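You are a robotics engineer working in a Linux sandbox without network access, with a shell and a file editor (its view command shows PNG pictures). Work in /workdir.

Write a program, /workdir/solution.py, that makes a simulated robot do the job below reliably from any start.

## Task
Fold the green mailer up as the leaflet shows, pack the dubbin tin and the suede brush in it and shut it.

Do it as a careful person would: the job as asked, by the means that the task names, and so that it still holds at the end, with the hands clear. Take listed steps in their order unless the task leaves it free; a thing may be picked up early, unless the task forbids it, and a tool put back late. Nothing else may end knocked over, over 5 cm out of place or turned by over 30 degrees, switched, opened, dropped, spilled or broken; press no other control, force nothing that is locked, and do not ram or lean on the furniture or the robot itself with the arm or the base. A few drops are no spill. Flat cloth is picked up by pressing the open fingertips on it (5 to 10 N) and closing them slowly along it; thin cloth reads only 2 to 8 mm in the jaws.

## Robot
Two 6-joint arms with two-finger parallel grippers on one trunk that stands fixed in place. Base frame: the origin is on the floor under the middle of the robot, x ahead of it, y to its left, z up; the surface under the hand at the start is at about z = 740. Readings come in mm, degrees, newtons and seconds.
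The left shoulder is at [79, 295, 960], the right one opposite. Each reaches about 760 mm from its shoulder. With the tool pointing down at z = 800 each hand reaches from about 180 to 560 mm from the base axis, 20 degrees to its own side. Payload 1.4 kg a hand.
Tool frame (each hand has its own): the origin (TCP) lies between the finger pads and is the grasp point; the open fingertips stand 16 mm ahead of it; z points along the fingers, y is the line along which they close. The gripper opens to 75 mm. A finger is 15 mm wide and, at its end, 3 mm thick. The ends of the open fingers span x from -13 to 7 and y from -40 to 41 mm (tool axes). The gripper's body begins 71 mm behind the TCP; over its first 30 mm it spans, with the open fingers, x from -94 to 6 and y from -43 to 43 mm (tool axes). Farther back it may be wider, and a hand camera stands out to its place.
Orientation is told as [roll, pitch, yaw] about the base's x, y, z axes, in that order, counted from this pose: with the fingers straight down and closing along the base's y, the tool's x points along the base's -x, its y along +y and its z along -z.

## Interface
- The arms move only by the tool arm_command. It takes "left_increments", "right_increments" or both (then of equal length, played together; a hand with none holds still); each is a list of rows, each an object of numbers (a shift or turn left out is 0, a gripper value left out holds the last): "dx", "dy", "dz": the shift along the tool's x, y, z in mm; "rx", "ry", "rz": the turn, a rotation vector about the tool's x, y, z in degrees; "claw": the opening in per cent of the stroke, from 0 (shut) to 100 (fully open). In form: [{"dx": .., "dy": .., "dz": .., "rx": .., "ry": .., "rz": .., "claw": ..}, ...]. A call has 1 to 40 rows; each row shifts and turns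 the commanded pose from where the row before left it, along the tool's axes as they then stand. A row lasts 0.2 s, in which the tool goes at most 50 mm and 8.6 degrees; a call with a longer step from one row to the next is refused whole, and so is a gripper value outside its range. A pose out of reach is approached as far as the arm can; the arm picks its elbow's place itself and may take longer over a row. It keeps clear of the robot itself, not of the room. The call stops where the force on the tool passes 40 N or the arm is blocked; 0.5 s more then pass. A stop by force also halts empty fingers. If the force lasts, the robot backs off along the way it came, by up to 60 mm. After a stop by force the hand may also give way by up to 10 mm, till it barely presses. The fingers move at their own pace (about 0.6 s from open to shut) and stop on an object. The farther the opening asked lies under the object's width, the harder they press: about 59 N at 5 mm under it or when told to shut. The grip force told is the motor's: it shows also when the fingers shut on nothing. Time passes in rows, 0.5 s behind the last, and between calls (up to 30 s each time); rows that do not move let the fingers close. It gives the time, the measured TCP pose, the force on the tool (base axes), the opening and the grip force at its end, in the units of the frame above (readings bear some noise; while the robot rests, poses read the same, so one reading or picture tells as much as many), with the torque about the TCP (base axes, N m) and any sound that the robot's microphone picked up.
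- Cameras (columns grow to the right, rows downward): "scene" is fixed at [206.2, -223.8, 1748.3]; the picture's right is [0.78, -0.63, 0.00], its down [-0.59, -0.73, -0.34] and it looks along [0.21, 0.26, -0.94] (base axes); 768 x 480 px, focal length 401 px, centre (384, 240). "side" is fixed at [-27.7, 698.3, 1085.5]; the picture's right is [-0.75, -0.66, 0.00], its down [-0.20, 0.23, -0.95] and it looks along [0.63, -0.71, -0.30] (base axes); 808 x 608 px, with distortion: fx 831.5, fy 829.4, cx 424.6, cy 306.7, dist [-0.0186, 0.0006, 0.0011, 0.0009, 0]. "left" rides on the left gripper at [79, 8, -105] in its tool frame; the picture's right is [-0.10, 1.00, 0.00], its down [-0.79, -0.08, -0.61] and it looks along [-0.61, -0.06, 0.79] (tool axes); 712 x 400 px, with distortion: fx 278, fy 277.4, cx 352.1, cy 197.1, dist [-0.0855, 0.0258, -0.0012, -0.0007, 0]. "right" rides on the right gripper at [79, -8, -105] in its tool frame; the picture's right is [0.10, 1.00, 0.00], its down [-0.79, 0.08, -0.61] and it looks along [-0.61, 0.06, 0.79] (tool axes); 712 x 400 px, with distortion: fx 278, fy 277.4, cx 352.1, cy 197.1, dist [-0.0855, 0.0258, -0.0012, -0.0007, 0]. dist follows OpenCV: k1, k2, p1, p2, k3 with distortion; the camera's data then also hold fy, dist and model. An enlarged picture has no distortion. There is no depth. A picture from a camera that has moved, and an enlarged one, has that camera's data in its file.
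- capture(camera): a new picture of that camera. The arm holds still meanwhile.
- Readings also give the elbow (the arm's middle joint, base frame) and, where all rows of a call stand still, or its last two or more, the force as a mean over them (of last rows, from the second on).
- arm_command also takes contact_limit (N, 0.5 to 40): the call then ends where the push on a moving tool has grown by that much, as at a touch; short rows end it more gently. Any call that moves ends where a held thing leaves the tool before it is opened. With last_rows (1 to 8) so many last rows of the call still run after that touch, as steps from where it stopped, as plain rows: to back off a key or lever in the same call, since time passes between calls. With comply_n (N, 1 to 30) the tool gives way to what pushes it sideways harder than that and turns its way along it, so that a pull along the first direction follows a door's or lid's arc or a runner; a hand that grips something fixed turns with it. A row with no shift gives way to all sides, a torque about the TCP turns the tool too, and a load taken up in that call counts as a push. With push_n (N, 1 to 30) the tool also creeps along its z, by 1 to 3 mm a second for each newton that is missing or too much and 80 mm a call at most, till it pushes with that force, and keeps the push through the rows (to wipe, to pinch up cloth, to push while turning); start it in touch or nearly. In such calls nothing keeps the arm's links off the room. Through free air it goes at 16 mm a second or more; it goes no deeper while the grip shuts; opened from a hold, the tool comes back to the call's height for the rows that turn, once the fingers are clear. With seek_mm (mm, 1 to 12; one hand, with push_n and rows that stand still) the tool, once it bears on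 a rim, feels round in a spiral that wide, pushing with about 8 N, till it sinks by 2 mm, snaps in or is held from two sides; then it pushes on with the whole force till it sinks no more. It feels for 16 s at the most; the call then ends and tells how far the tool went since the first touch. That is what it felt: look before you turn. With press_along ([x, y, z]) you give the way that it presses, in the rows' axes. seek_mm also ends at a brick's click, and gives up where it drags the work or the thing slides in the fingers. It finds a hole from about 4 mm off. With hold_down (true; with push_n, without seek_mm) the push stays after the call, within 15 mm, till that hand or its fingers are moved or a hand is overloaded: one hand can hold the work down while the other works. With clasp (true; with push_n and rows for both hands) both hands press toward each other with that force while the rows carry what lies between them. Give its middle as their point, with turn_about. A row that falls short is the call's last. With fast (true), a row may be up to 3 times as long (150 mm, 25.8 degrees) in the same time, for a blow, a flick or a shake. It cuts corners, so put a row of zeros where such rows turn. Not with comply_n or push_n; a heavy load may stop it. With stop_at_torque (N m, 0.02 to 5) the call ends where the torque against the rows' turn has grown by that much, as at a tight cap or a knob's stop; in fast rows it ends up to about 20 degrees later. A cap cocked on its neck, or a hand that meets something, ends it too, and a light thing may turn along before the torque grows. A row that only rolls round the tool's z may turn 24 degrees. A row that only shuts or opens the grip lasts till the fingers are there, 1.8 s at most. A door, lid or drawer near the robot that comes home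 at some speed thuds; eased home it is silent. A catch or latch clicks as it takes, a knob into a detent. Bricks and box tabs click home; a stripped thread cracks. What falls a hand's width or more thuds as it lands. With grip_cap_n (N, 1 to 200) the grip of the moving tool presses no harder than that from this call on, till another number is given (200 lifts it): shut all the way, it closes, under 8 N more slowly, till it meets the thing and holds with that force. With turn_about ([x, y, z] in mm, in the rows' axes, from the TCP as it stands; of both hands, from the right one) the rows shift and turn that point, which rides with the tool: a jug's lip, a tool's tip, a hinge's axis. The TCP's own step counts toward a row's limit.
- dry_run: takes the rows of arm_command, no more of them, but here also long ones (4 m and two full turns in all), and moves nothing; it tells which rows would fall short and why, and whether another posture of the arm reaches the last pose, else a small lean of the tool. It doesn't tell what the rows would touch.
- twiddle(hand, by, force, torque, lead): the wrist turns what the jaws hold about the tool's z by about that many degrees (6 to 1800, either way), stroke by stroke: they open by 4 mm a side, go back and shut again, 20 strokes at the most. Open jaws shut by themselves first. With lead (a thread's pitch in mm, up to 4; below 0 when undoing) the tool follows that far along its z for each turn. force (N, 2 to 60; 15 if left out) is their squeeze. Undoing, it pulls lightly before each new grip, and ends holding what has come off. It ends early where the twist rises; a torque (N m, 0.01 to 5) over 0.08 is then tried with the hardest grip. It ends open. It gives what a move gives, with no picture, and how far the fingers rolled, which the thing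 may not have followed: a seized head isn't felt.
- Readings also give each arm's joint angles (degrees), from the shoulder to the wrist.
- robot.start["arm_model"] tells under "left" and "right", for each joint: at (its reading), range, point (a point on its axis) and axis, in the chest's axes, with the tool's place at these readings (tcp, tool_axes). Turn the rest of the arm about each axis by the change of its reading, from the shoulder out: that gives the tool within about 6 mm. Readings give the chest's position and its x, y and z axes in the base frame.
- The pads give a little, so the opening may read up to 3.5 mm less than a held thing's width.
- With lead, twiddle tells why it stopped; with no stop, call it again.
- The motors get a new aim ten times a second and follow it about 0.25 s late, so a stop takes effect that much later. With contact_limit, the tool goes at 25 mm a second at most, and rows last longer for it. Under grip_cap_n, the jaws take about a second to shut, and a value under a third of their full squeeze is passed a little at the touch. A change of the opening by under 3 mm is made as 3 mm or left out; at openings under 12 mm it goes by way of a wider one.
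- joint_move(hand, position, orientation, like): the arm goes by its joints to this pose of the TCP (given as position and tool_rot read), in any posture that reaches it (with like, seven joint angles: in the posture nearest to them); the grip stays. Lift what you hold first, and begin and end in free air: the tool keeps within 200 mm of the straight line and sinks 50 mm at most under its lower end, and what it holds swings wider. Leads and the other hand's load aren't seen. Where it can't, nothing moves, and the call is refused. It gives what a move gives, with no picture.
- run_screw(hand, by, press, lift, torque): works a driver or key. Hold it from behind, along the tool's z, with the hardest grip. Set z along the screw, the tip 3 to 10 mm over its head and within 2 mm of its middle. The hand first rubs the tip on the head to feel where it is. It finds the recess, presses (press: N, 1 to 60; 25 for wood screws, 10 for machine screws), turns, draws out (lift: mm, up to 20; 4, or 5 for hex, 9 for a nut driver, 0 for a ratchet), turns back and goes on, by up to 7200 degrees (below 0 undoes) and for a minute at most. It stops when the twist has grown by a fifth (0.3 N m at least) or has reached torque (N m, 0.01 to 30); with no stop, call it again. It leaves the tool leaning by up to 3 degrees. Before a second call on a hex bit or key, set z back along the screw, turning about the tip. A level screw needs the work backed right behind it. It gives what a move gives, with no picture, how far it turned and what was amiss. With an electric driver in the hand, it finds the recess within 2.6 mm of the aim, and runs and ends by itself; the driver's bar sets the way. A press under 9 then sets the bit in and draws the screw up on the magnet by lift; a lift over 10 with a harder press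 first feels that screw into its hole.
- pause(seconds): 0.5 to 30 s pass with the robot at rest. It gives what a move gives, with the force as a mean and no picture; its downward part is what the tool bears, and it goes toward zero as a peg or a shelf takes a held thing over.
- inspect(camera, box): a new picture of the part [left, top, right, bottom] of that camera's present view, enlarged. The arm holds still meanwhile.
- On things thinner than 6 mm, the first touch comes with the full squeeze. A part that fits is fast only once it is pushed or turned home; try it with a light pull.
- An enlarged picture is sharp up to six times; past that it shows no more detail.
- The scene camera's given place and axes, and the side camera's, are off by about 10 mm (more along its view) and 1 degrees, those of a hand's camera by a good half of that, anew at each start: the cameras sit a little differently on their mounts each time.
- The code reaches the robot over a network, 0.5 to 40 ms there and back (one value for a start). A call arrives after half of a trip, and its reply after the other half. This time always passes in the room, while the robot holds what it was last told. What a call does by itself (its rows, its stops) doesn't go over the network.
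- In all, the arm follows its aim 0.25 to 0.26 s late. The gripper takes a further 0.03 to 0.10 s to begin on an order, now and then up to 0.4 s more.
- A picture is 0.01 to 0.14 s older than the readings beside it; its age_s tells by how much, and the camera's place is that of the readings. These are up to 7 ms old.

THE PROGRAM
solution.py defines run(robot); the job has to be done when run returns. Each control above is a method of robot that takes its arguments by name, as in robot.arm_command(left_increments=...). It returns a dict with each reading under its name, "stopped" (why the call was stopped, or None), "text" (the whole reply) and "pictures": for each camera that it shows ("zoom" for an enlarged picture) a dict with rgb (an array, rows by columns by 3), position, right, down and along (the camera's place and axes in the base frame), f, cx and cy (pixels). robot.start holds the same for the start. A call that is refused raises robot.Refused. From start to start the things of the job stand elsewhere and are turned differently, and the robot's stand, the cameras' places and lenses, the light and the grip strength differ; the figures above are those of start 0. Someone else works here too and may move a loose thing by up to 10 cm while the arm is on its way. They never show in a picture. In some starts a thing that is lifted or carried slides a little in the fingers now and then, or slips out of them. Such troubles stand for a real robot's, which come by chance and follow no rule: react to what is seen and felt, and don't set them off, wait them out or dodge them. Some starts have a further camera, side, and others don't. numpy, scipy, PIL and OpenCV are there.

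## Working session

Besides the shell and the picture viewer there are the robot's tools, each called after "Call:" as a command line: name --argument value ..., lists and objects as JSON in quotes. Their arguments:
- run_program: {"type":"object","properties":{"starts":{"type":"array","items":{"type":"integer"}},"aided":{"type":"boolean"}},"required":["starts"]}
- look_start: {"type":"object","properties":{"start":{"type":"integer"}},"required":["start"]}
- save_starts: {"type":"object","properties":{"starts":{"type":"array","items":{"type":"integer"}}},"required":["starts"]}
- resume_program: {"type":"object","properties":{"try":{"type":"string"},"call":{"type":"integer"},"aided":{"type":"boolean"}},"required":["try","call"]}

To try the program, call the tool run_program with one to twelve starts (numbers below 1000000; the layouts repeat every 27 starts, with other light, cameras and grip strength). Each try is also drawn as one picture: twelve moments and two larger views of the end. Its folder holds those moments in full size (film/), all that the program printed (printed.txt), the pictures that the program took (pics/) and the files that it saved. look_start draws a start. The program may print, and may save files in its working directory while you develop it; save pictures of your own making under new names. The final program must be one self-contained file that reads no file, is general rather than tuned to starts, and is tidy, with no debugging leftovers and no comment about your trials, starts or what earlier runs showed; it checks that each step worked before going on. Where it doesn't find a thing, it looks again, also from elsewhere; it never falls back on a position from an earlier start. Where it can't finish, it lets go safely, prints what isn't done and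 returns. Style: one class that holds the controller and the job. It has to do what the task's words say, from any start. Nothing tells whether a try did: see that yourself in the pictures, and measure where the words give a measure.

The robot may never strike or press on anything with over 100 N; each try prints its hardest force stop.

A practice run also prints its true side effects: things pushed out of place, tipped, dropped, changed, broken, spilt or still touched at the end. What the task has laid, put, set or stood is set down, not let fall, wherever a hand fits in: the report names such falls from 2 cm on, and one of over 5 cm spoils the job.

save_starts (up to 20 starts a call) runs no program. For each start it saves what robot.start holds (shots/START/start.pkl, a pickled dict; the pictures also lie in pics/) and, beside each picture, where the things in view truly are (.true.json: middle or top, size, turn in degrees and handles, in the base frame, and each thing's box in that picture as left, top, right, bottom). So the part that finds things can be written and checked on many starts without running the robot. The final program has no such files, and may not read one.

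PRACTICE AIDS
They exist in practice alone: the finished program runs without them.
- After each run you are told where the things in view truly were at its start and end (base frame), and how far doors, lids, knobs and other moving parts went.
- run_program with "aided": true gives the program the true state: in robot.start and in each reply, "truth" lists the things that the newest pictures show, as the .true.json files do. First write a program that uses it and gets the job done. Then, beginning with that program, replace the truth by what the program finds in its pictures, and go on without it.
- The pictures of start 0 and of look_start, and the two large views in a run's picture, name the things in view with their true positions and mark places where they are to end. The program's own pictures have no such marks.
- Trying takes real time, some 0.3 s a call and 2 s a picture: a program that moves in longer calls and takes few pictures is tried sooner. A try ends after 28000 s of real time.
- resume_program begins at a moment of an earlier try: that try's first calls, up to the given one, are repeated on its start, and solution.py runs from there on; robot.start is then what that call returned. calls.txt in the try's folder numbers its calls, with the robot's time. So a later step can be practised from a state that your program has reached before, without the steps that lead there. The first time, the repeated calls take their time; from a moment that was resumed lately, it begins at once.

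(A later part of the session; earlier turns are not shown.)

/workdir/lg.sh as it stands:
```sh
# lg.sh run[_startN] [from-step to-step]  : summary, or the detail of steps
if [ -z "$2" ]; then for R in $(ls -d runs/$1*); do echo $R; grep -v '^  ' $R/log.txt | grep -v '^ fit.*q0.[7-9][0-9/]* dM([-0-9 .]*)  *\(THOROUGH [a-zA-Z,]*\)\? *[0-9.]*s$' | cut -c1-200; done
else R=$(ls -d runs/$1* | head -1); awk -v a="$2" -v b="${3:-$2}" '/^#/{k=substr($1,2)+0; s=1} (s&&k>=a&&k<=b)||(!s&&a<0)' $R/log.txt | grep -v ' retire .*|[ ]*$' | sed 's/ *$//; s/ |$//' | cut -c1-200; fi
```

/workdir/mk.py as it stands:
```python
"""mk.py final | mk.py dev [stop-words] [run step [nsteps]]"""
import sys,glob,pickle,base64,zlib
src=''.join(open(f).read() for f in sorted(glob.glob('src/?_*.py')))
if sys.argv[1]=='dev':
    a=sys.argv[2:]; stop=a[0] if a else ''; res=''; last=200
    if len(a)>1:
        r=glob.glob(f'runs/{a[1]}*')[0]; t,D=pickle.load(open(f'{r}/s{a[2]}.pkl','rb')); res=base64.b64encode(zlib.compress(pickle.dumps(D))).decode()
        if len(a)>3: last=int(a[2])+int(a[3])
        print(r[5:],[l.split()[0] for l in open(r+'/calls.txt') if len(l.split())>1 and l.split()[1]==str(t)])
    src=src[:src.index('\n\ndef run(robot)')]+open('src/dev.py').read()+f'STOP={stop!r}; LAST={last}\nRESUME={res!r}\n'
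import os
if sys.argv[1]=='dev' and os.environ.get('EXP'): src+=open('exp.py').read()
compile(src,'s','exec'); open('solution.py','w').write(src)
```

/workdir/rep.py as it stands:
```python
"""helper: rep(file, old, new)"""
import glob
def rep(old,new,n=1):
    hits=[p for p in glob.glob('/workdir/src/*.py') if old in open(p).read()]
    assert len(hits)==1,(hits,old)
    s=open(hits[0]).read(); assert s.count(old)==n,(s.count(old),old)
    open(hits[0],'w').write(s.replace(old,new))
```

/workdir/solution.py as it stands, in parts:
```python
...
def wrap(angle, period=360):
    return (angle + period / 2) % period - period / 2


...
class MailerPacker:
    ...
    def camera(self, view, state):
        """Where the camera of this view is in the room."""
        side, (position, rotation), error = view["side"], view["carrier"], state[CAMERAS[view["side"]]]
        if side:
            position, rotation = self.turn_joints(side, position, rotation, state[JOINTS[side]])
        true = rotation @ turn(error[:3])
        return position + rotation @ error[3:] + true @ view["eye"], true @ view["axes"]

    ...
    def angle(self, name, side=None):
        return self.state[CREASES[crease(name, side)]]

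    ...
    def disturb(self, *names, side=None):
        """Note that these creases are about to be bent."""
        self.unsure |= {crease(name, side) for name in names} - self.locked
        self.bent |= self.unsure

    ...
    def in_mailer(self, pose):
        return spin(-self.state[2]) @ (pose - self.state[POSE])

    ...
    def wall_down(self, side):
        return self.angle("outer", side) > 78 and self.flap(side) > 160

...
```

```bash
cd /workdir && sh lg.sh 098_start47 29 33 | cut -c1-200 | head -90; awk 'length>120{print FILENAME": "FNR": "length}' src/?_*.py
```

```text
#29 t1329.9 [F=90 B=91 tk=-4 lfe=90 lbe=90 lo=90 lt=81 li=98 lw=102 rfe=90 rbe=90 ro=90 rt=80 ri=99 rw=102 M=419,7,0] tin(-28 11 13 ) brush(28 -4 15 -4) -> push the brush back
  [1335] r fly (21 -27 102) e(4 2 -2) F(-3 -2 1) o50
  [1336] r fly (21 -27 102) e(4 2 -2) F(-2 -1 1) o50
  [1337] r fly (26 -24 100) e(-1 -1 0) F(-2 -1 0) o50
  fit82 right q0.75/108 dM(10 -4 -0.8) [-1.3 -0.4  1.1 -2.6  0.2  2.4]   0.4s
  find brush right c0.81 [458.1  26.3  90. ] true [447.0, 3.0, 755.0] 86.0 0
  [1340] r fly (31 4 41) e(-3 0 -1) F(-1 -2 2) o50 | B=90 lid=-5 rw=99
  [1342] r  (32 6 13) e(-3 -2 0) F(0 0 1) o50 | lid=-6 rw=98 M=422,12,4 in= tin(-28 11 13 ) brush(28 -3 15 -4)
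  [1345] r grip (33 5 13) e(-5 -1 0) F(-2 -1 3) o33 | in= tin(-28 11 13 ) brush(30 -3 15 -4)
  [1346] r  (33 4 14) e(-4 0 7) F(0 0 -2) o33 | in= tin(-28 11 13 ) brush(29 -3 15 -4)
  [1348] r stow (36 15 18) e(-4 -1 1) F(-2 -1 1) o33 | rw=97 M=425,17,7 in= tin(-28 10 13 ) brush(30 0 20 -7)
  [1349] r stow.set_down (35 16 13) e(0 0 0) F(1 2 1) o33 | M=426,18,7 in= tin(-29 11 13 ) brush(29 0 15 -7) stopped in row 5 (right hand): the force
  [1350] r stow.jaws (36 14 13) e(0 2 0) F(1 1 0) o45
  [1352] r stow (37 -30 107) e(-5 0 3) F(-1 0 -1) o45
  [1353] r clear_hands.re (465 -72 218) e(-5 -3 1) F(1 1 0) o45
  [1357] r clear_hands.re (311 -404 217) e(-1 4 -2) F(-2 1 -1) o45
 fit83 scene q0.38/128 dM(3 -15 -7.8)  OFF lid:-0/-6 rw:104/97  0.3s
 fit84 scene q0.60/80 dM(9 5 0.0)  OFF lid:42/-6 rw:104/97 THOROUGH rw,lid,lw 1.2s
#30 t1357.4 [F=90 B=90 lid=-6 tk=-4 lfe=90 lbe=90 lo=90 lt=81 li=98 lw=102 rfe=90 rbe=90 ro=90 rt=80 ri=99 rw=97 M=426,18,7] tin(-29 11 13 ) brush(29 0 15 -7) -> bend the tuck flap
  [1362] l back_box.fly (-22 150 92) e(2 0 -2) F(-2 0 1) o0
  fit85 left q0.36/79 dM(9 5 0.0) [-0.8 -0.4  1.  -4.7  0.9 -0.1] OFF lid:42/-6 rw:104/97  0.4s
  fit86 left q0.47/79 dM(9 5 0.0) [-0.8 -0.4  1.  -4.7  0.9 -0.1] OFF lid:42/-6 rw:104/97 THOROUGH lid 0.8s
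  fit87 left q0.43/79 dM(9 5 0.0) [-0.8 -0.4  1.  -4.7  0.9 -0.1] OFF lid:42/-6 rw:104/97 THOROUGH lid 0.6s
  fit88 left q0.36/79 dM(9 5 0.0) [-0.8 -0.4  1.  -4.7  0.9 -0.1] OFF lid:42/-6 rw:104/97  0.3s
!! bend the tuck flap: the mailer is not as it was
  [1367] l clear_hands.re (390 228 209) e(-7 -3 6) F(0 0 -1) o0
  [1369] l clear_hands.re (306 394 217) e(4 6 -2) F(2 0 0) o0
 fit89 scene q0.60/79 dM(9 5 0.0)  OFF lid:42/-6 rw:104/97  0.4s
#31 t1369.4 [F=90 B=90 lid=-6 tk=-4 lfe=90 lbe=90 lo=90 lt=81 li=98 lw=102 rfe=90 rbe=90 ro=90 rt=80 ri=99 rw=97 M=426,18,7] tin(-29 11 13 ) brush(29 0 15 -7) -> bend the tuck flap
  [1373] l back_box.fly (-20 155 91) e(0 -5 -1) F(-1 0 0) o0
  [1374] l back_box.fly (-20 155 91) e(0 -5 -1) F(-1 1 1) o0
  [1375] l back_box.fly (-19 149 90) e(-1 1 0) F(0 0 2) o0
  fit90 left q0.41/75 dM(9 5 0.0) [-0.8 -0.4  1.  -4.7  0.9 -0.1] OFF lid:42/-6 rw:104/97  0.3s
  fit91 left q0.53/75 dM(9 5 0.0) [-0.8 -0.4  1.  -4.7  0.9 -0.1] OFF lid:42/-6 rw:104/97 THOROUGH lid 0.8s
  fit92 left q0.51/75 dM(9 5 0.0) [-0.8 -0.4  1.  -4.7  0.9 -0.1] OFF lid:42/-6 rw:104/97 THOROUGH lid 0.8s
  fit93 left q0.41/75 dM(9 5 0.0) [-0.8 -0.4  1.  -4.7  0.9 -0.1] OFF lid:42/-6 rw:104/97  0.3s
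!! bend the tuck flap: the mailer is not as it was
  [1380] l clear_hands.re (390 223 212) e(-4 3 4) F(1 0 -1) o0
  [1382] l clear_hands.re (307 396 216) e(3 4 -1) F(2 0 0) o0
 fit94 scene q0.60/79 dM(9 5 0.0)  OFF lid:42/-6 rw:104/97  0.4s
#32 t1383.2 [F=90 B=90 lid=-6 tk=-4 lfe=90 lbe=90 lo=90 lt=81 li=98 lw=102 rfe=90 rbe=90 ro=90 rt=80 ri=99 rw=97 M=426,18,7] tin(-29 11 13 ) brush(29 0 15 -7) -> bend the tuck flap
  [1387] l back_box.fly (-21 152 92) e(1 -2 -2) F(0 0 1) o0
  fit95 left q0.40/78 dM(9 5 0.0) [-0.8 -0.4  1.  -4.7  0.9 -0.1] OFF lid:42/-6 rw:104/97  0.3s
  fit96 left q0.46/78 dM(9 5 0.0) [-0.8 -0.4  1.  -4.7  0.9 -0.1] OFF lid:42/-6 rw:104/97 THOROUGH lid 0.7s
  fit97 left q0.47/78 dM(9 5 0.0) [-0.8 -0.4  1.  -4.7  0.9 -0.1] OFF lid:42/-6 rw:104/97 THOROUGH lid 0.7s
  fit98 left q0.40/78 dM(9 5 0.0) [-0.8 -0.4  1.  -4.7  0.9 -0.1] OFF lid:42/-6 rw:104/97  0.3s
  [1392] l back_box.fly (-1 86 37) e(1 -1 -1) F(0 1 1) o0
  [1393] l back_box (-3 57 38) e(3 -1 -2) F(-1 0 1) o0
  [1396] r fly (2 -59 172) e(-2 1 1) F(0 0 0) o50 H2
  fit99 right q0.52/93 dM(9 5 0.0) [-1.2 -0.4  1.1 -2.5  0.2  2.4] OFF lid:42/-6 rw:104/97  0.3s
  fit100 right q0.67/92 dM(9 -1 -0.1) [-1.  -0.2  0.8 -2.6  0.1  2.8] OFF lid:7/-6 rw:117/97 THOROUGH lid 0.7s
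  [1400] r  (0 -28 137) e(0 3 0) F(0 0 1) o50 H1
  [1401] r steer (1 -26 136) e(0 3 0) F(0 -1 1) o50 H2
  [1404] r grip (2 -25 135) e(-1 3 1) F(-1 -1 -1) o0 H1
!! bend the tuck flap: the right hand does not hold what it should
  wait 1
  [1406] r clear_hands.re (440 -8 135) e(0 0 0) F(0 1 1) o20 H1
  [1408] r clear_hands.re (430 -44 214) e(-5 -1 2) F(0 0 -1) o20 H1
  [1410] r clear_hands.re (312 -397 216) e(-2 -3 -1) F(-2 1 -1) o20 H1
  [1413] l clear_hands.re (409 186 208) e(-5 2 5) F(1 -1 -1) o0
  [1416] l clear_hands.re (309 394 218) e(1 6 -3) F(3 1 0) o0
 fit101 scene q0.74/103 dM(9 -3 0.8)  OFF rw:117/97  1.1s
 fit102 scene q0.92/99 dM(10 -3 0.3)   THOROUGH rw,lid 0.8s
#33 t1416.2 [F=90 B=90 lid=-6 tk=-4 lfe=90 lbe=90 lo=90 lt=81 li=98 lw=102 rfe=90 rbe=90 ro=90 rt=80 ri=99 rw=97 M=426,18,7] tin(-29 11 13 ) brush(29 0 15 -7) -> bend the tuck flap
  [1421] l back_box.fly (-21 151 91) e(1 -1 -1) F(-1 0 1) o0
  fit103 left q0.79/50 dM(10 -4 -0.1) [-0.6 -0.6  1.4 -4.9  0.7 -0.2]   0.3s
  [1424] l back_box.fly (-2 86 37) e(2 -1 -1) F(-1 -1 2) o0
  [1426] l back_box (-2 57 38) e(2 -1 -2) F(-2 1 2) o0 | M=426,16,8 in= tin(-29 11 13 ) brush(29 -0 15 -8)
  [1430] r fly (-1 78 217) e(1 -2 -2) F(-3 -3 -2) o50 H2 | in= tin(-28 10 13 ) brush(29 -0 15 -8)
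  fit104 right q0.96/64 dM(12 -0 -1.1) [-0.7 -0.4  1.  -2.6 -0.4  2.9]   0.1s
  [1432] r  (-3 65 168) e(3 2 -2) F(0 0 0) o50 H1 | M=426,15,8 in= tin(-28 11 13 ) brush(29 1 15 -8)
  [1433] r steer (3 69 167) e(-1 0 -2) F(-3 -1 -1) o50 H2
  [1434] r steer (-1 66 161) e(1 1 3) F(3 3 1) o50 H2
  [1434] r steer (2 68 166) e(-1 0 2) F(-1 -1 -2) o50 H1
  [1438] r grip (0 64 168) e(1 4 0) F(3 1 5) o2 H2 | lid=-7 tk=15 M=425,15,7 in= tin(-29 11 13 ) brush(29 0 15 -8)
  [1439] r  (1 52 167) e(-1 5 -1) F(0 0 6) o2 H2 | lid=-1 tk=25 M=425,14,7,t1 in= tin(-29 12 14 ) brush(29 1 16 -8)
  [1440] r  (-1 48 162) e(1 3 0) F(-1 -1 3) o2 H1 | lid=-2 tk=53 M=427,14,8,t1 in= tin(-29 11 14 ) brush(28 1 16 -8)
  [1442] r  (-1 46 157) e(1 0 0) F(-1 -1 2) o2 H2 | lid=-3 tk=81 M=428,14,8,t2 in= tin(-29 11 14 ) brush(28 1 17 -8)
  [1443] r  (0 45 154) e(0 0 -1) F(-1 -1 3) o2 H2 | lid=-4 tk=96 M=428,16,8 in= tin(-29 10 13 ) brush(29 -0 15 -8)
  wait 6 | tk=95
  [1451] r  (4 40 165) e(-4 -2 -5) F(0 -1 0) o2 H2 | lid=-2 tk=65 M=434,17,7,t1 in= tin(-29 10 15 ) brush(28 1 17 -7)
  [1452] r jaws (1 39 160) e(-1 -1 0) F(2 0 0) o30 H1 | lid=0 tk=55 M=431,15,7 in= tin(-29 11 13 ) brush(28 1 15 -7)
  [1453] r  (-16 -8 180) e(-2 0 2) F(3 0 -1) o30 H1
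  [1454] l  (3 154 71) e(-5 2 4) F(0 0 -2) o0 H2
  [1455] r clear_hands.re (416 -27 217) e(-4 -1 2) F(0 0 -2) o30 H2
  [1458] r clear_hands.re (314 -400 218) e(-4 0 -3) F(-1 0 0) o30 H2
  [1460] l clear_hands.re (404 257 211) e(-4 1 6) F(0 0 -1) o0
  [1463] l clear_hands.re (308 396 220) e(2 4 -5) F(2 1 1) o0
 fit105 scene q0.86/123 dM(10 -4 -0.2)    1.0s
src/e_survey.py: 194: 121
src/g_fold.py: 265: 122
```

```bash
cd /workdir && python3 - <<'E'
from rep import rep
rep('''        return abs(wrap(np.degrees(np.arctan2(home[..., 1], home[..., 0]) - np.arctan2(camera[..., 1], camera[..., 0]))))
''','''        return abs(wrap(bearing(home) - bearing(camera)))
''')
rep('''        way = np.degrees(np.arctan2(home[1], home[0]))
''','''        way = bearing(home)
''')
rep('''def lean(toward, tilt, camera):''','''def bearing(way):
    return np.degrees(np.arctan2(way[..., 1], way[..., 0]))


def lean(toward, tilt, camera):''')
rep('''        if self.clicks[side] > 1 and self.angle("outer", side) > 72 or self.wall_down(side) and self.tries[self.goal] > 2:
''','''        clicked = self.clicks[side] > 1 and self.angle("outer", side) > 72
        if clicked or self.wall_down(side) and self.tries[self.goal] > 2:
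''')
rep('''        x, _, slant = self.in_mailer(seen)
''','''        self.disturb("lid")
        x, _, slant = self.in_mailer(seen)
''')
E
python3 mk.py final; awk 'length>120{print FILENAME": "FNR": "length}' solution.py; python3 - <<'E'
import ast,re
s=open('/workdir/solution.py').read()
t=ast.parse(s)
names=set()
for n in ast.walk(t):
    if isinstance(n,(ast.FunctionDef,)): names.add(n.name)
for n in t.body:
    if isinstance(n,ast.Assign):
        for x in ast.walk(n.targets[0]):
            if isinstance(x,ast.Name): names.add(x.id)
for n in sorted(names):
    if len(re.findall(r'\b'+n+r'\b',s))<2: print('unused',n)
for f in ast.walk(t):
    if isinstance(f,ast.FunctionDef):
        st={x.id for x in ast.walk(f) if isinstance(x,ast.Name) and isinstance(x.ctx,ast.Store)}|{a.arg for a in f.args.args}
        ld={x.id for x in ast.walk(f) if isinstance(x,ast.Name) and isinstance(x.ctx,ast.Load)}
        if st-ld-{'_','self'}: print(f.name,st-ld)
at=set(re.findall(r'self\.(\w+)',s))
for a in at:
    if len(re.findall(r'\b'+a+r'\b',s))<2: print('attr',a)
print(len(s.splitlines()))
E
grep -n "truth\|open(\|pickle" solution.py
```

```text
unused __init__
1837
```

Call:
run_program --starts '[108,109,110,111,112,113,114,115,116,117,118,119]'

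```text
start 108: the program ran to its end; ended at 1613 s after 925 calls; force stops 1, the hardest at 40 N; side effects: none; picture: runs/099_start108/film.png
truly, at the start (base frame, mm): green mailer middle [410.0, 142.0, 741.0], turned -117.0 degrees; dubbin tin middle [665.0, 304.0, 750.0], turned 159.0 degrees; green mailer inside top [414.0, 140.0, 743.0], turned -117.0 degrees; suede brush middle [561.0, -125.0, 752.0], turned 64.0 degrees; green mailer front wall middle [341.0, 178.0, 741.0], turned to 0.0 degrees (shut 90.0, open 0.0); boot stud middle [508.0, -500.0, 870.0], turned -90.0 degrees; green mailer left front ear middle [392.0, 273.0, 741.0], turned to -0.0 degrees (shut 90.0, open 0.0); scrap tray middle [460.0, -365.0, 752.0], turned -90.0 degrees; green mailer left outer wall middle [462.0, 243.0, 741.0], turned to -0.0 degrees (shut 90.0, open 0.0); green mailer right front ear middle [293.0, 81.0, 741.0], turned to -0.0 degrees (shut 90.0, open 0.0); green mailer left wall top middle [475.0, 267.0, 741.0], turned to 0.0 degrees (shut 90.0, open 0.0); worn stud middle [552.0, -500.0, 866.0], turned -90.0 degrees; green mailer left inner wall middle [487.0, 292.0, 741.0], turned to 0.0 degrees (shut 90.0, open 0.0); green mailer right outer wall middle [359.0, 42.0, 741.0], turned to -0.0 degrees (shut 90.0, open 0.0); green mailer back wall middle [480.0, 106.0, 741.0], turned to -0.0 degrees (shut 90.0, open 0.0); green mailer left back ear middle [528.0, 203.0, 741.0], turned to 0.0 degrees (shut 90.0, open 0.0)
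truly, at the end (base frame, mm): green mailer middle [437.0, 3.0, 741.0], turned 3.0 degrees; dubbin tin middle [397.0, 6.0, 753.0], turned -114.0 degrees; green mailer inside top [437.0, 7.0, 743.0], turned 3.0 degrees; suede brush middle [467.0, 7.0, 755.0], turned 93.0 degrees; boot stud middle [508.0, -500.0, 870.0], turned -90.0 degrees; scrap tray middle [460.0, -365.0, 752.0], turned -90.0 degrees; worn stud middle [552.0, -500.0, 866.0], turned -90.0 degrees; green mailer back wall middle [435.0, 56.0, 766.0], turned to 91.1 degrees (shut 90.0, open 0.0); green mailer left front ear middle [354.0, -32.0, 765.0], turned to 89.5 degrees (shut 90.0, open 0.0); green mailer front wall middle [440.0, -51.0, 766.0], turned to 89.4 degrees (shut 90.0, open 0.0); green mailer left back ear middle [351.0, 29.0, 764.0], turned to 89.5 degrees (shut 90.0, open 0.0); green mailer tuck flap middle [440.0, -48.0, 765.0], turned to 87.9 degrees (shut 90.0, open 0.0); green mailer left wall top middle [352.0, -1.0, 791.0], turned to 80.5 degrees (shut 90.0, open 0.0); green mailer left outer wall middle [349.0, -1.0, 766.0], turned to 89.5 degrees (shut 90.0, open 0.0); green mailer left lid wing middle [364.0, -1.0, 771.0], turned to 102.2 degrees (shut 90.0, open 0.0); green mailer left inner wall middle [356.0, -1.0, 768.0], turned to 98.5 degrees (shut 90.0, open 0.0)
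truly, parts that move: green mailer front wall turns from 90 (shut) to 0 (open) degrees: 0 at the start, 0 to 145.3 on the way, 89.4 at the end; green mailer left front ear turns from 90 (shut) to 0 (open) degrees: -0 at the start, -25.7 to 158.2 on the way, 89.5 at the end; green mailer left outer wall turns from 90 (shut) to 0 (open) degrees: -0 at the start, -0 to 90.6 on the way, 89.5 at the end; green mailer right front ear turns from 90 (shut) to 0 (open) degrees: -0 at the start, -25.7 to 151.3 on the way, 89.5 at the end; green mailer left wall top turns from 90 (shut) to 0 (open) degrees: 0 at the start, 0 to 99.4 on the way, 80.5 at the end; green mailer left inner wall turns from 90 (shut) to 0 (open) degrees: 0 at the start, 0 to 107.9 on the way, 98.5 at the end; green mailer right outer wall turns from 90 (shut) to 0 (open) degrees: -0 at the start, -0.1 to 90.5 on the way, 89.5 at the end; green mailer back wall turns from 90 (shut) to 0 (open) degrees: -0 at the start, -0.7 to 146.1 on the way, 91.1 at the end
The mailer is folded, packed and shut.

start 109: the program ran to its end; ended at 1242 s after 726 calls; force stops 1, the hardest at 40 N; side effects: none; picture: runs/099_start109/film.png
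truly, at the start (base frame, mm): green mailer middle [440.0, 87.0, 741.0], turned -177.0 degrees; dubbin tin middle [496.0, 318.0, 750.0], turned -97.0 degrees; green mailer inside top [440.0, 83.0, 743.0], turned -177.0 degrees; suede brush middle [582.0, -161.0, 752.0], turned -90.0 degrees; scrap tray middle [410.0, -415.0, 752.0], turned -90.0 degrees; green mailer tuck flap middle [453.0, -140.0, 741.0], turned to -0.0 degrees (shut 90.0, open 0.0); green mailer right front ear middle [328.0, 157.0, 741.0], turned to -0.0 degrees (shut 90.0, open 0.0)
truly, at the end (base frame, mm): green mailer middle [440.0, 5.0, 741.0], turned 1.0 degrees; green mailer inside top [440.0, 9.0, 743.0], turned 1.0 degrees; suede brush middle [471.0, 8.0, 755.0], turned -92.0 degrees; boot stud middle [458.0, -550.0, 870.0], turned -90.0 degrees; scrap tray middle [410.0, -415.0, 752.0], turned -90.0 degrees; worn stud middle [502.0, -550.0, 866.0], turned -90.0 degrees; green mailer back wall middle [439.0, 58.0, 766.0], turned to 91.1 degrees (shut 90.0, open 0.0); green mailer left back ear middle [354.0, 33.0, 764.0], turned to 89.5 degrees (shut 90.0, open 0.0); green mailer front wall middle [441.0, -49.0, 766.0], turned to 89.4 degrees (shut 90.0, open 0.0); green mailer left front ear middle [355.0, -28.0, 765.0], turned to 89.5 degrees (shut 90.0, open 0.0); green mailer tuck flap middle [441.0, -46.0, 765.0], turned to 87.9 degrees (shut 90.0, open 0.0); green mailer left wall top middle [355.0, 3.0, 791.0], turned to 81.2 degrees (shut 90.0, open 0.0); green mailer left lid wing middle [367.0, 3.0, 771.0], turned to 102.0 degrees (shut 90.0, open 0.0); green mailer left outer wall middle [351.0, 3.0, 766.0], turned to 89.5 degrees (shut 90.0, open 0.0); green mailer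 left inner wall middle [359.0, 3.0, 768.0], turned to 97.9 degrees (shut 90.0, open 0.0)
truly, parts that move: green mailer tuck flap turns from 90 (shut) to 0 (open) degrees: -0 at the start, -16.3 to 118.5 on the way, 87.9 at the end; green mailer right front ear turns from 90 (shut) to 0 (open) degrees: -0 at the start, -27.5 to 152.4 on the way, 89.5 at the end; green mailer right lid wing turns from 90 (shut) to 0 (open) degrees: 0 at the start, 0 to 172 on the way, 88.7 at the end; green mailer lid turns from 90 (shut) to 0 (open) degrees: -0 at the start, -24.7 to 91.5 on the way, 91.5 at the end; green mailer front wall turns from 90 (shut) to 0 (open) degrees: 0 at the start, 0 to 145.9 on the way, 89.4 at the end; green mailer right outer wall turns from 90 (shut) to 0 (open) degrees: -0 at the start, -0 to 90.6 on the way, 89.5 at the end; green mailer right wall top turns from 90 (shut) to 0 (open) degrees: 0 at the start, 0 to 94.2 on the way, 80.2 at the end; green mailer right inner wall turns from 90 (shut) to 0 (open) degrees: 0 at the start, 0 to 110.4 on the way, 98.9 at the end
set the brush aside: the brush is not where it was
The mailer is folded, packed and shut.

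start 110: the program ran to its end; ended at 1773 s after 1016 calls; force stops 0; side effects: none; picture: runs/099_start110/film.png
truly, at the start (base frame, mm): green mailer middle [326.0, 71.0, 741.0], turned -83.0 degrees; dubbin tin middle [312.0, 375.0, 750.0], turned 137.0 degrees; green mailer inside top [330.0, 71.0, 743.0], turned -83.0 degrees; suede brush middle [415.0, -179.0, 752.0], turned -58.0 degrees; green mailer right front ear middle [263.0, -46.0, 741.0], turned to -0.0 degrees (shut 90.0, open 0.0); green mailer left inner wall middle [306.0, 238.0, 741.0], turned to 0.0 degrees (shut 90.0, open 0.0); green mailer right outer wall middle [340.0, -42.0, 741.0], turned to -0.0 degrees (shut 90.0, open 0.0); green mailer left wall top middle [309.0, 210.0, 741.0], turned to 0.0 degrees (shut 90.0, open 0.0); green mailer right wall top middle [343.0, -69.0, 741.0], turned to 0.0 degrees (shut 90.0, open 0.0); green mailer right inner wall middle [346.0, -96.0, 741.0], turned to 0.0 degrees (shut 90.0, open 0.0); green mailer left outer wall middle [313.0, 183.0, 741.0], turned to -0.0 degrees (shut 90.0, open 0.0); green mailer front wall middle [249.0, 61.0, 741.0], turned to 0.0 degrees (shut 90.0, open 0.0); green mailer left back ear middle [389.0, 187.0, 741.0], turned to 0.0 degrees (shut 90.0, open 0.0); green mailer left front ear middle [237.0, 169.0, 741.0], turned to -0.0 degrees (shut 90.0, open 0.0); green mailer right back ear middle [415.0, -27.0, 741.0], turned to 0.0 degrees (shut 90.0, open 0.0); green mailer left lid wing middle [469.0, 183.0, 741.0], turned to 0.0 degrees (shut 90.0, open 0.0)
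truly, at the end (base frame, mm): green mailer middle [445.0, -6.0, 741.0], turned 1.0 degrees; dubbin tin middle [408.0, -1.0, 753.0], turned 177.0 degrees; green mailer inside top [445.0, -2.0, 743.0], turned 1.0 degrees; suede brush middle [475.0, -3.0, 755.0], turned 91.0 degrees; boot stud middle [408.0, -500.0, 870.0], turned -90.0 degrees; worn stud middle [452.0, -500.0, 866.0], turned -90.0 degrees; scrap tray middle [360.0, -365.0, 752.0], turned -90.0 degrees; green mailer front wall middle [445.0, -60.0, 766.0], turned to 89.4 degrees (shut 90.0, open 0.0); green mailer left front ear middle [360.0, -38.0, 765.0], turned to 89.5 degrees (shut 90.0, open 0.0); green mailer tuck flap middle [446.0, -57.0, 765.0], turned to 87.9 degrees (shut 90.0, open 0.0); green mailer back wall middle [444.0, 47.0, 766.0], turned to 91.1 degrees (shut 90.0, open 0.0); green mailer left back ear middle [359.0, 22.0, 764.0], turned to 89.5 degrees (shut 90.0, open 0.0); green mailer left wall top middle [360.0, -7.0, 791.0], turned to 81.1 degrees (shut 90.0, open 0.0); green mailer left lid wing middle [372.0, -7.0, 771.0], turned to 102.3 degrees (shut 90.0, open 0.0); green mailer left outer wall middle [356.0, -8.0, 766.0], turned to 89.5 degrees (shut 90.0, open 0.0); green mailer left inner wall middle [363.0, -7.0, 768.0], turned to 97.9 degrees (shut 90.0, open 0.0)
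truly, parts that move: green mailer right front ear turns from 90 (shut) to 0 (open) degrees: -0 at the start, -26.5 to 158.6 on the way, 89.5 at the end; green mailer left inner wall turns from 90 (shut) to 0 (open) degrees: 0 at the start, 0 to 106.3 on the way, 97.9 at the end; green mailer right outer wall turns from 90 (shut) to 0 (open) degrees: -0 at the start, -0 to 90.7 on the way, 89.5 at the end; green mailer left wall top turns from 90 (shut) to 0 (open) degrees: 0 at the start, 0 to 99.4 on the way, 81.1 at the end; green mailer right wall top turns from 90 (shut) to 0 (open) degrees: 0 at the start, 0 to 91.4 on the way, 79.7 at the end; green mailer right inner wall turns from 90 (shut) to 0 (open) degrees: 0 at the start, 0 to 112.1 on the way, 99.3 at the end; green mailer left outer wall turns from 90 (shut) to 0 (open) degrees: -0 at the start, -0 to 90.6 on the way, 89.5 at the end; green mailer front wall turns from 90 (shut) to 0 (open) degrees: 0 at the start, 0 to 145.6 on the way, 89.4 at the end
pack the brush: the brush is not where it was
The mailer is folded, packed and shut.

start 111: the program ran to its end; ended at 1454 s after 841 calls; force stops 0; side effects: none; picture: runs/099_start111/film.png
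truly, at the start (base frame, mm): green mailer middle [409.0, -19.0, 741.0], turned -72.0 degrees; dubbin tin middle [561.0, 219.0, 750.0], turned -41.0 degrees; green mailer inside top [413.0, -18.0, 743.0], turned -72.0 degrees; suede brush middle [511.0, -292.0, 752.0], turned 37.0 degrees; green mailer right front ear middle [369.0, -145.0, 741.0], turned to -0.0 degrees (shut 90.0, open 0.0); green mailer front wall middle [335.0, -43.0, 741.0], turned to 0.0 degrees (shut 90.0, open 0.0); green mailer right outer wall middle [443.0, -127.0, 741.0], turned to -0.0 degrees (shut 90.0, open 0.0); green mailer right wall top middle [452.0, -153.0, 741.0], turned to 0.0 degrees (shut 90.0, open 0.0); green mailer right inner wall middle [460.0, -179.0, 741.0], turned to 0.0 degrees (shut 90.0, open 0.0); green mailer left front ear middle [303.0, 61.0, 741.0], turned to -0.0 degrees (shut 90.0, open 0.0); green mailer right back ear middle [515.0, -99.0, 741.0], turned to 0.0 degrees (shut 90.0, open 0.0); green mailer back wall middle [484.0, 4.0, 741.0], turned to -0.0 degrees (shut 90.0, open 0.0); green mailer left outer wall middle [375.0, 89.0, 741.0], turned to -0.0 degrees (shut 90.0, open 0.0); green mailer left wall top middle [366.0, 115.0, 741.0], turned to 0.0 degrees (shut 90.0, open 0.0); green mailer left inner wall middle [358.0, 141.0, 741.0], turned to 0.0 degrees (shut 90.0, open 0.0); green mailer left back ear middle [449.0, 107.0, 741.0], turned to 0.0 degrees (shut 90.0, open 0.0)
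truly, at the end (base frame, mm): green mailer middle [440.0, -9.0, 741.0], turned 3.0 degrees; dubbin tin middle [407.0, 5.0, 753.0], turned 51.0 degrees; green mailer inside top [439.0, -5.0, 743.0], turned 3.0 degrees; suede brush middle [467.0, -5.0, 755.0], turned 91.0 degrees; scrap tray middle [460.0, -465.0, 752.0], turned -90.0 degrees; boot stud middle [508.0, -600.0, 870.0], turned -90.0 degrees; worn stud middle [552.0, -600.0, 866.0], turned -90.0 degrees; green mailer left front ear middle [356.0, -44.0, 765.0], turned to 89.5 degrees (shut 90.0, open 0.0); green mailer front wall middle [442.0, -63.0, 766.0], turned to 89.4 degrees (shut 90.0, open 0.0); green mailer tuck flap middle [442.0, -60.0, 765.0], turned to 88.0 degrees (shut 90.0, open 0.0); green mailer back wall middle [437.0, 44.0, 766.0], turned to 91.1 degrees (shut 90.0, open 0.0); green mailer left wall top middle [354.0, -13.0, 791.0], turned to 80.4 degrees (shut 90.0, open 0.0); green mailer left back ear middle [353.0, 17.0, 764.0], turned to 89.5 degrees (shut 90.0, open 0.0); green mailer left outer wall middle [351.0, -13.0, 766.0], turned to 89.5 degrees (shut 90.0, open 0.0); green mailer left lid wing middle [366.0, -13.0, 771.0], turned to 102.0 degrees (shut 90.0, open 0.0); green mailer left inner wall middle [358.0, -13.0, 768.0], turned to 98.6 degrees (shut 90.0, open 0.0)
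truly, parts that move: green mailer right front ear turns from 90 (shut) to 0 (open) degrees: -0 at the start, -31.5 to 166.5 on the way, 89.5 at the end; green mailer front wall turns from 90 (shut) to 0 (open) degrees: 0 at the start, 0 to 147.5 on the way, 89.4 at the end; green mailer right outer wall turns from 90 (shut) to 0 (open) degrees: -0 at the start, -0 to 90.8 on the way, 89.5 at the end; green mailer right wall top turns from 90 (shut) to 0 (open) degrees: 0 at the start, 0 to 93.6 on the way, 80.9 at the end; green mailer right inner wall turns from 90 (shut) to 0 (open) degrees: 0 at the start, 0 to 110.4 on the way, 98.2 at the end; green mailer left front ear turns from 90 (shut) to 0 (open) degrees: -0 at the start, -31.5 to 151.6 on the way, 89.5 at the end; green mailer right back ear turns from 90 (shut) to 0 (open) degrees: 0 at the start, -27.9 to 139.1 on the way, 89.5 at the end; green mailer back wall turns from 90 (shut) to 0 (open) degrees: -0 at the start, -0.4 to 146.5 on the way, 91.1 at the end
The mailer is folded, packed and shut.

start 112: the program ran to its end; ended at 1487 s after 800 calls; force stops 0; side effects: none; picture: runs/099_start112/film.png
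truly, at the start (base frame, mm): green mailer middle [490.0, 136.0, 741.0], turned 170.0 degrees; dubbin tin middle [405.0, 355.0, 750.0], turned -71.0 degrees; green mailer inside top [489.0, 132.0, 743.0], turned 170.0 degrees; suede brush middle [610.0, -246.0, 752.0], turned 65.0 degrees; boot stud middle [508.0, -500.0, 870.0], turned -90.0 degrees; green mailer right inner wall middle [324.0, 164.0, 741.0], turned to 0.0 degrees (shut 90.0, open 0.0); green mailer right wall top middle [351.0, 160.0, 741.0], turned to 0.0 degrees (shut 90.0, open 0.0); green mailer right outer wall middle [378.0, 155.0, 741.0], turned to -0.0 degrees (shut 90.0, open 0.0); green mailer right front ear middle [396.0, 230.0, 741.0], turned to -0.0 degrees (shut 90.0, open 0.0); green mailer right back ear middle [370.0, 79.0, 741.0], turned to 0.0 degrees (shut 90.0, open 0.0); scrap tray middle [460.0, -365.0, 752.0], turned -90.0 degrees; worn stud middle [552.0, -500.0, 866.0], turned -90.0 degrees; green mailer right lid wing middle [370.0, -2.0, 741.0], turned to 0.0 degrees (shut 90.0, open 0.0); green mailer front wall middle [503.0, 213.0, 741.0], turned to 0.0 degrees (shut 90.0, open 0.0); green mailer back wall middle [477.0, 59.0, 741.0], turned to -0.0 degrees (shut 90.0, open 0.0); green mailer lid middle [464.0, -16.0, 741.0], turned to -0.0 degrees (shut 90.0, open 0.0)
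truly, at the end (base frame, mm): green mailer middle [450.0, 48.0, 741.0], turned -92.0 degrees; dubbin tin middle [405.0, 355.0, 750.0], turned -71.0 degrees; green mailer inside top [454.0, 48.0, 743.0], turned -92.0 degrees; suede brush middle [610.0, -246.0, 752.0], turned 65.0 degrees; boot stud middle [508.0, -500.0, 870.0], turned -90.0 degrees; scrap tray middle [460.0, -365.0, 752.0], turned -90.0 degrees; worn stud middle [552.0, -500.0, 866.0], turned -90.0 degrees; green mailer left inner wall middle [457.0, 216.0, 742.0], turned to -0.0 degrees (shut 90.0, open 0.0); green mailer left wall top middle [455.0, 189.0, 742.0], turned to -0.0 degrees (shut 90.0, open 0.0); green mailer left front ear middle [421.0, 133.0, 767.0], turned to 92.3 degrees (shut 90.0, open 0.0); green mailer left lid wing middle [521.0, 140.0, 843.0], turned to -0.9 degrees (shut 90.0, open 0.0); green mailer left outer wall middle [454.0, 161.0, 742.0], turned to 0.5 degrees (shut 90.0, open 0.0); green mailer left back ear middle [487.0, 134.0, 767.0], turned to 84.1 degrees (shut 90.0, open 0.0); green mailer right wall top middle [445.0, -70.0, 784.0], turned to 35.5 degrees (shut 90.0, open 0.0); green mailer front wall middle [394.0, 50.0, 766.0], turned to 85.2 degrees (shut 90.0, open 0.0); green mailer tuck flap middle [527.0, 45.0, 914.0], turned to 0.9 degrees (shut 90.0, open 0.0)
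truly, parts that move: green mailer right inner wall turns from 90 (shut) to 0 (open) degrees: 0 at the start, 0 to 123.5 on the way, 72.7 at the end; green mailer right wall top turns from 90 (shut) to 0 (open) degrees: 0 at the start, 0 to 64.9 on the way, 35.5 at the end; green mailer right outer wall turns from 90 (shut) to 0 (open) degrees: -0 at the start, -0 to 91.4 on the way, 52.4 at the end; green mailer right front ear turns from 90 (shut) to 0 (open) degrees: -0 at the start, -24.4 to 155.6 on the way, 89.5 at the end; green mailer right back ear turns from 90 (shut) to 0 (open) degrees: 0 at the start, -17 to 146.5 on the way, 85.7 at the end; green mailer right lid wing turns from 90 (shut) to 0 (open) degrees: 0 at the start, 0 to 0 on the way, 0 at the end; green mailer front wall turns from 90 (shut) to 0 (open) degrees: 0 at the start, 0 to 144.8 on the way, 85.2 at the end; green mailer back wall turns from 90 (shut) to 0 (open) degrees: -0 at the start, -0.7 to 142.1 on the way, 82.7 at the end
Not done: could not square the walls for the right side (7 tries were not enough); the steps after that are left undone.

start 113: the program ran to its end; ended at 1168 s after 682 calls; force stops 0; side effects: none; picture: runs/099_start113/film.png
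truly, at the start (base frame, mm): green mailer middle [386.0, -54.0, 741.0], turned -80.0 degrees; dubbin tin middle [326.0, 242.0, 750.0], turned -58.0 degrees; green mailer inside top [390.0, -54.0, 743.0], turned -80.0 degrees; suede brush middle [597.0, -214.0, 752.0], turned 134.0 degrees; boot stud middle [458.0, -600.0, 870.0], turned -90.0 degrees; worn stud middle [502.0, -600.0, 866.0], turned -90.0 degrees; green mailer left inner wall middle [356.0, 111.0, 741.0], turned to 0.0 degrees (shut 90.0, open 0.0); green mailer left wall top middle [361.0, 84.0, 741.0], turned to 0.0 degrees (shut 90.0, open 0.0); green mailer left outer wall middle [366.0, 57.0, 741.0], turned to -0.0 degrees (shut 90.0, open 0.0); green mailer left front ear middle [291.0, 38.0, 741.0], turned to -0.0 degrees (shut 90.0, open 0.0); scrap tray middle [410.0, -465.0, 752.0], turned -90.0 degrees; green mailer left back ear middle [442.0, 66.0, 741.0], turned to 0.0 degrees (shut 90.0, open 0.0); green mailer front wall middle [310.0, -68.0, 741.0], turned to 0.0 degrees (shut 90.0, open 0.0); green mailer left lid wing middle [522.0, 67.0, 741.0], turned to 0.0 degrees (shut 90.0, open 0.0); green mailer back wall middle [463.0, -40.0, 741.0], turned to -0.0 degrees (shut 90.0, open 0.0); green mailer lid middle [538.0, -26.0, 741.0], turned to -0.0 degrees (shut 90.0, open 0.0)
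truly, at the end (base frame, mm): green mailer middle [449.0, -14.0, 741.0], turned -89.0 degrees; dubbin tin middle [326.0, 242.0, 750.0], turned -58.0 degrees; green mailer inside top [453.0, -14.0, 743.0], turned -89.0 degrees; suede brush middle [454.0, -41.0, 755.0], turned -179.0 degrees; scrap tray middle [410.0, -465.0, 752.0], turned -90.0 degrees; boot stud middle [458.0, -600.0, 870.0], turned -90.0 degrees; worn stud middle [502.0, -600.0, 866.0], turned -90.0 degrees; green mailer right lid wing middle [507.0, -108.0, 844.0], turned to -0.5 degrees (shut 90.0, open 0.0); green mailer right wall top middle [450.0, -99.0, 791.0], turned to 80.7 degrees (shut 90.0, open 0.0); green mailer right front ear middle [420.0, -100.0, 765.0], turned to 89.5 degrees (shut 90.0, open 0.0); green mailer right outer wall middle [450.0, -103.0, 766.0], turned to 89.5 degrees (shut 90.0, open 0.0); green mailer right inner wall middle [450.0, -95.0, 768.0], turned to 98.4 degrees (shut 90.0, open 0.0); green mailer left lid wing middle [503.0, 82.0, 844.0], turned to 0.0 degrees (shut 90.0, open 0.0); green mailer left wall top middle [447.0, 71.0, 791.0], turned to 80.6 degrees (shut 90.0, open 0.0); green mailer left front ear middle [416.0, 70.0, 765.0], turned to 89.5 degrees (shut 90.0, open 0.0); green mailer right back ear middle [481.0, -99.0, 765.0], turned to 89.5 degrees (shut 90.0, open 0.0)
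truly, parts that move: green mailer left inner wall turns from 90 (shut) to 0 (open) degrees: 0 at the start, 0 to 106.2 on the way, 98.4 at the end; green mailer left wall top turns from 90 (shut) to 0 (open) degrees: 0 at the start, 0 to 98.6 on the way, 80.6 at the end; green mailer left outer wall turns from 90 (shut) to 0 (open) degrees: -0 at the start, -0 to 90.6 on the way, 89.5 at the end; green mailer left front ear turns from 90 (shut) to 0 (open) degrees: -0 at the start, -27.9 to 156.6 on the way, 89.5 at the end; green mailer left back ear turns from 90 (shut) to 0 (open) degrees: 0 at the start, -29.1 to 139 on the way, 89.5 at the end; green mailer front wall turns from 90 (shut) to 0 (open) degrees: 0 at the start, 0 to 146.3 on the way, 89.4 at the end; green mailer left lid wing turns from 90 (shut) to 0 (open) degrees: 0 at the start, 0 to 0 on the way, 0 at the end; green mailer back wall turns from 90 (shut) to 0 (open) degrees: -0 at the start, -0.3 to 146.9 on the way, 89.3 at the end
set the tin aside: the left hand fell short
set the tin aside: the left hand fell short
set the tin aside: the left hand fell short
set the brush aside: the brush is not where it was
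turn the blank by up to 90 degrees: the left hand fell short
pack the tin: the left hand fell short
pack the tin: the left hand fell short
pack the tin: the left hand fell short
pack the tin: the left hand fell short
pack the tin: the left hand fell short
pack the tin: the left hand fell short
pack the tin: the left hand fell short
Not done: could not pack the tin (7 tries were not enough); the steps after that are left undone.

start 114: the program ran to its end; ended at 1404 s after 818 calls; force stops 0; side effects: none; picture: runs/099_start114/film.png
truly, at the start (base frame, mm): green mailer middle [378.0, -49.0, 741.0], turned -82.0 degrees; dubbin tin middle [581.0, 160.0, 750.0], turned 137.0 degrees; green mailer inside top [382.0, -48.0, 743.0], turned -82.0 degrees; suede brush middle [308.0, -274.0, 752.0], turned 98.0 degrees; green mailer right outer wall middle [394.0, -161.0, 741.0], turned to -0.0 degrees (shut 90.0, open 0.0); green mailer right front ear middle [317.0, -167.0, 741.0], turned to -0.0 degrees (shut 90.0, open 0.0); green mailer right wall top middle [398.0, -189.0, 741.0], turned to 0.0 degrees (shut 90.0, open 0.0); green mailer right inner wall middle [401.0, -216.0, 741.0], turned to 0.0 degrees (shut 90.0, open 0.0); green mailer right back ear middle [469.0, -145.0, 741.0], turned to 0.0 degrees (shut 90.0, open 0.0); green mailer front wall middle [301.0, -60.0, 741.0], turned to 0.0 degrees (shut 90.0, open 0.0); green mailer back wall middle [456.0, -38.0, 741.0], turned to -0.0 degrees (shut 90.0, open 0.0); green mailer right lid wing middle [546.0, -121.0, 741.0], turned to 0.0 degrees (shut 90.0, open 0.0); green mailer lid middle [531.0, -28.0, 741.0], turned to -0.0 degrees (shut 90.0, open 0.0); green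 mailer left front ear middle [287.0, 47.0, 741.0], turned to -0.0 degrees (shut 90.0, open 0.0); green mailer left outer wall middle [363.0, 63.0, 741.0], turned to -0.0 degrees (shut 90.0, open 0.0); green mailer left back ear middle [439.0, 69.0, 741.0], turned to 0.0 degrees (shut 90.0, open 0.0)
truly, at the end (base frame, mm): green mailer middle [434.0, -16.0, 741.0], turned 2.0 degrees; dubbin tin middle [401.0, -6.0, 753.0], turned -120.0 degrees; green mailer inside top [434.0, -13.0, 743.0], turned 2.0 degrees; suede brush middle [466.0, -12.0, 755.0], turned -88.0 degrees; scrap tray middle [360.0, -465.0, 752.0], turned -90.0 degrees; boot stud middle [408.0, -600.0, 870.0], turned -90.0 degrees; worn stud middle [452.0, -600.0, 866.0], turned -90.0 degrees; green mailer left front ear middle [351.0, -50.0, 765.0], turned to 89.5 degrees (shut 90.0, open 0.0); green mailer front wall middle [436.0, -70.0, 766.0], turned to 89.4 degrees (shut 90.0, open 0.0); green mailer tuck flap middle [437.0, -67.0, 765.0], turned to 87.9 degrees (shut 90.0, open 0.0); green mailer left wall top middle [349.0, -20.0, 791.0], turned to 80.7 degrees (shut 90.0, open 0.0); green mailer left lid wing middle [361.0, -19.0, 771.0], turned to 102.1 degrees (shut 90.0, open 0.0); green mailer left outer wall middle [346.0, -20.0, 766.0], turned to 89.5 degrees (shut 90.0, open 0.0); green mailer left inner wall middle [353.0, -20.0, 768.0], turned to 98.4 degrees (shut 90.0, open 0.0); green mailer back wall middle [432.0, 37.0, 766.0], turned to 91.1 degrees (shut 90.0, open 0.0); green mailer lid middle [434.0, -16.0, 788.0], turned to 91.5 degrees (shut 90.0, open 0.0)
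truly, parts that move: green mailer right outer wall turns from 90 (shut) to 0 (open) degrees: -0 at the start, -0 to 90.7 on the way, 89.5 at the end; green mailer right front ear turns from 90 (shut) to 0 (open) degrees: -0 at the start, -27.9 to 161.6 on the way, 89.5 at the end; green mailer right wall top turns from 90 (shut) to 0 (open) degrees: 0 at the start, 0 to 89.9 on the way, 79.2 at the end; green mailer right inner wall turns from 90 (shut) to 0 (open) degrees: 0 at the start, 0 to 111.2 on the way, 99.8 at the end; green mailer right back ear turns from 90 (shut) to 0 (open) degrees: 0 at the start, -27.9 to 141.1 on the way, 89.5 at the end; green mailer front wall turns from 90 (shut) to 0 (open) degrees: 0 at the start, 0 to 146.6 on the way, 89.4 at the end; green mailer back wall turns from 90 (shut) to 0 (open) degrees: -0 at the start, -0.4 to 146.3 on the way, 91.1 at the end; green mailer right lid wing turns from 90 (shut) to 0 (open) degrees: 0 at the start, -0.3 to 172 on the way, 88.7 at the end
set the brush aside: the right hand fell short
set the brush aside: the right hand fell short
set the brush aside: the right hand fell short
pack the brush: the right hand fell short
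pack the brush: the right hand fell short
pack the brush: the right hand fell short
pack the brush: the right hand fell short
pack the brush: the right hand fell short
The mailer is folded, packed and shut.

start 115: the program ran to its end; ended at 1436 s after 847 calls; force stops 0; side effects: none; picture: runs/099_start115/film.png
truly, at the start (base frame, mm): green mailer middle [534.0, 79.0, 741.0], turned 55.0 degrees; dubbin tin middle [557.0, 265.0, 750.0], turned 29.0 degrees; green mailer inside top [530.0, 82.0, 743.0], turned 55.0 degrees; suede brush middle [499.0, -259.0, 752.0], turned 17.0 degrees; boot stud middle [508.0, -600.0, 870.0], turned -90.0 degrees; scrap tray middle [460.0, -465.0, 752.0], turned -90.0 degrees; worn stud middle [552.0, -600.0, 866.0], turned -90.0 degrees; green mailer right lid wing middle [460.0, 246.0, 741.0], turned to 0.0 degrees (shut 90.0, open 0.0); green mailer tuck flap middle [348.0, 210.0, 741.0], turned to -0.0 degrees (shut 90.0, open 0.0)
truly, at the end (base frame, mm): green mailer middle [438.0, 5.0, 741.0], turned 2.0 degrees; dubbin tin middle [403.0, 23.0, 753.0], turned 123.0 degrees; green mailer inside top [438.0, 9.0, 743.0], turned 2.0 degrees; suede brush middle [467.0, 9.0, 755.0], turned 90.0 degrees; scrap tray middle [460.0, -465.0, 752.0], turned -90.0 degrees; boot stud middle [508.0, -600.0, 870.0], turned -90.0 degrees; worn stud middle [552.0, -600.0, 866.0], turned -90.0 degrees; green mailer back wall middle [436.0, 58.0, 766.0], turned to 91.1 degrees (shut 90.0, open 0.0); green mailer left back ear middle [352.0, 32.0, 764.0], turned to 89.5 degrees (shut 90.0, open 0.0); green mailer left front ear middle [354.0, -29.0, 765.0], turned to 89.5 degrees (shut 90.0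, open 0.0); green mailer front wall middle [440.0, -49.0, 766.0], turned to 89.4 degrees (shut 90.0, open 0.0); green mailer tuck flap middle [440.0, -46.0, 765.0], turned to 87.9 degrees (shut 90.0, open 0.0); green mailer left wall top middle [353.0, 2.0, 791.0], turned to 80.5 degrees (shut 90.0, open 0.0); green mailer left lid wing middle [364.0, 2.0, 771.0], turned to 101.8 degrees (shut 90.0, open 0.0); green mailer left inner wall middle [356.0, 2.0, 768.0], turned to 98.5 degrees (shut 90.0, open 0.0); green mailer left outer wall middle [349.0, 2.0, 766.0], turned to 89.5 degrees (shut 90.0, open 0.0)
truly, parts that move: green mailer right lid wing turns from 90 (shut) to 0 (open) degrees: 0 at the start, -0.5 to 172 on the way, 88.7 at the end; green mailer tuck flap turns from 90 (shut) to 0 (open) degrees: -0 at the start, -20 to 118.6 on the way, 87.9 at the end; green mailer left inner wall turns from 90 (shut) to 0 (open) degrees: 0 at the start, 0 to 109.9 on the way, 98.5 at the end; green mailer lid turns from 90 (shut) to 0 (open) degrees: -0 at the start, -29.1 to 91.5 on the way, 91.5 at the end; green mailer right back ear turns from 90 (shut) to 0 (open) degrees: 0 at the start, -28.4 to 145 on the way, 89.5 at the end; green mailer left lid wing turns from 90 (shut) to 0 (open) degrees: 0 at the start, 0 to 172 on the way, 101.8 at the end; green mailer back wall turns from 90 (shut) to 0 (open) degrees: -0 at the start, -0.3 to 146.8 on the way, 91.1 at the end; green mailer right wall top turns from 90 (shut) to 0 (open) degrees: 0 at the start, 0 to 96.3 on the way, 79.4 at the end
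The mailer is folded, packed and shut.

start 116: the program ran to its end; ended at 1343 s after 793 calls; force stops 1, the hardest at 40 N; side effects: none; picture: runs/099_start116/film.png
truly, at the start (base frame, mm): green mailer middle [512.0, 58.0, 741.0], turned 162.0 degrees; dubbin tin middle [473.0, 245.0, 750.0], turned -123.0 degrees; green mailer inside top [511.0, 54.0, 743.0], turned 162.0 degrees; suede brush middle [463.0, -314.0, 752.0], turned 24.0 degrees; green mailer right lid wing middle [375.0, -62.0, 741.0], turned to 0.0 degrees (shut 90.0, open 0.0); green mailer tuck flap middle [444.0, -158.0, 741.0], turned to -0.0 degrees (shut 90.0, open 0.0); green mailer lid middle [466.0, -89.0, 741.0], turned to -0.0 degrees (shut 90.0, open 0.0); green mailer right back ear middle [386.0, 18.0, 741.0], turned to 0.0 degrees (shut 90.0, open 0.0); green mailer right inner wall middle [352.0, 109.0, 741.0], turned to 0.0 degrees (shut 90.0, open 0.0); green mailer right wall top middle [378.0, 101.0, 741.0], turned to 0.0 degrees (shut 90.0, open 0.0); green mailer right outer wall middle [405.0, 92.0, 741.0], turned to -0.0 degrees (shut 90.0, open 0.0); green mailer back wall middle [489.0, -16.0, 741.0], turned to -0.0 degrees (shut 90.0, open 0.0); green mailer right front ear middle [432.0, 164.0, 741.0], turned to -0.0 degrees (shut 90.0, open 0.0); green mailer left lid wing middle [556.0, -119.0, 741.0], turned to 0.0 degrees (shut 90.0, open 0.0); green mailer front wall middle [536.0, 132.0, 741.0], turned to 0.0 degrees (shut 90.0, open 0.0); green mailer left back ear middle [592.0, -48.0, 741.0], turned to 0.0 degrees (shut 90.0, open 0.0)
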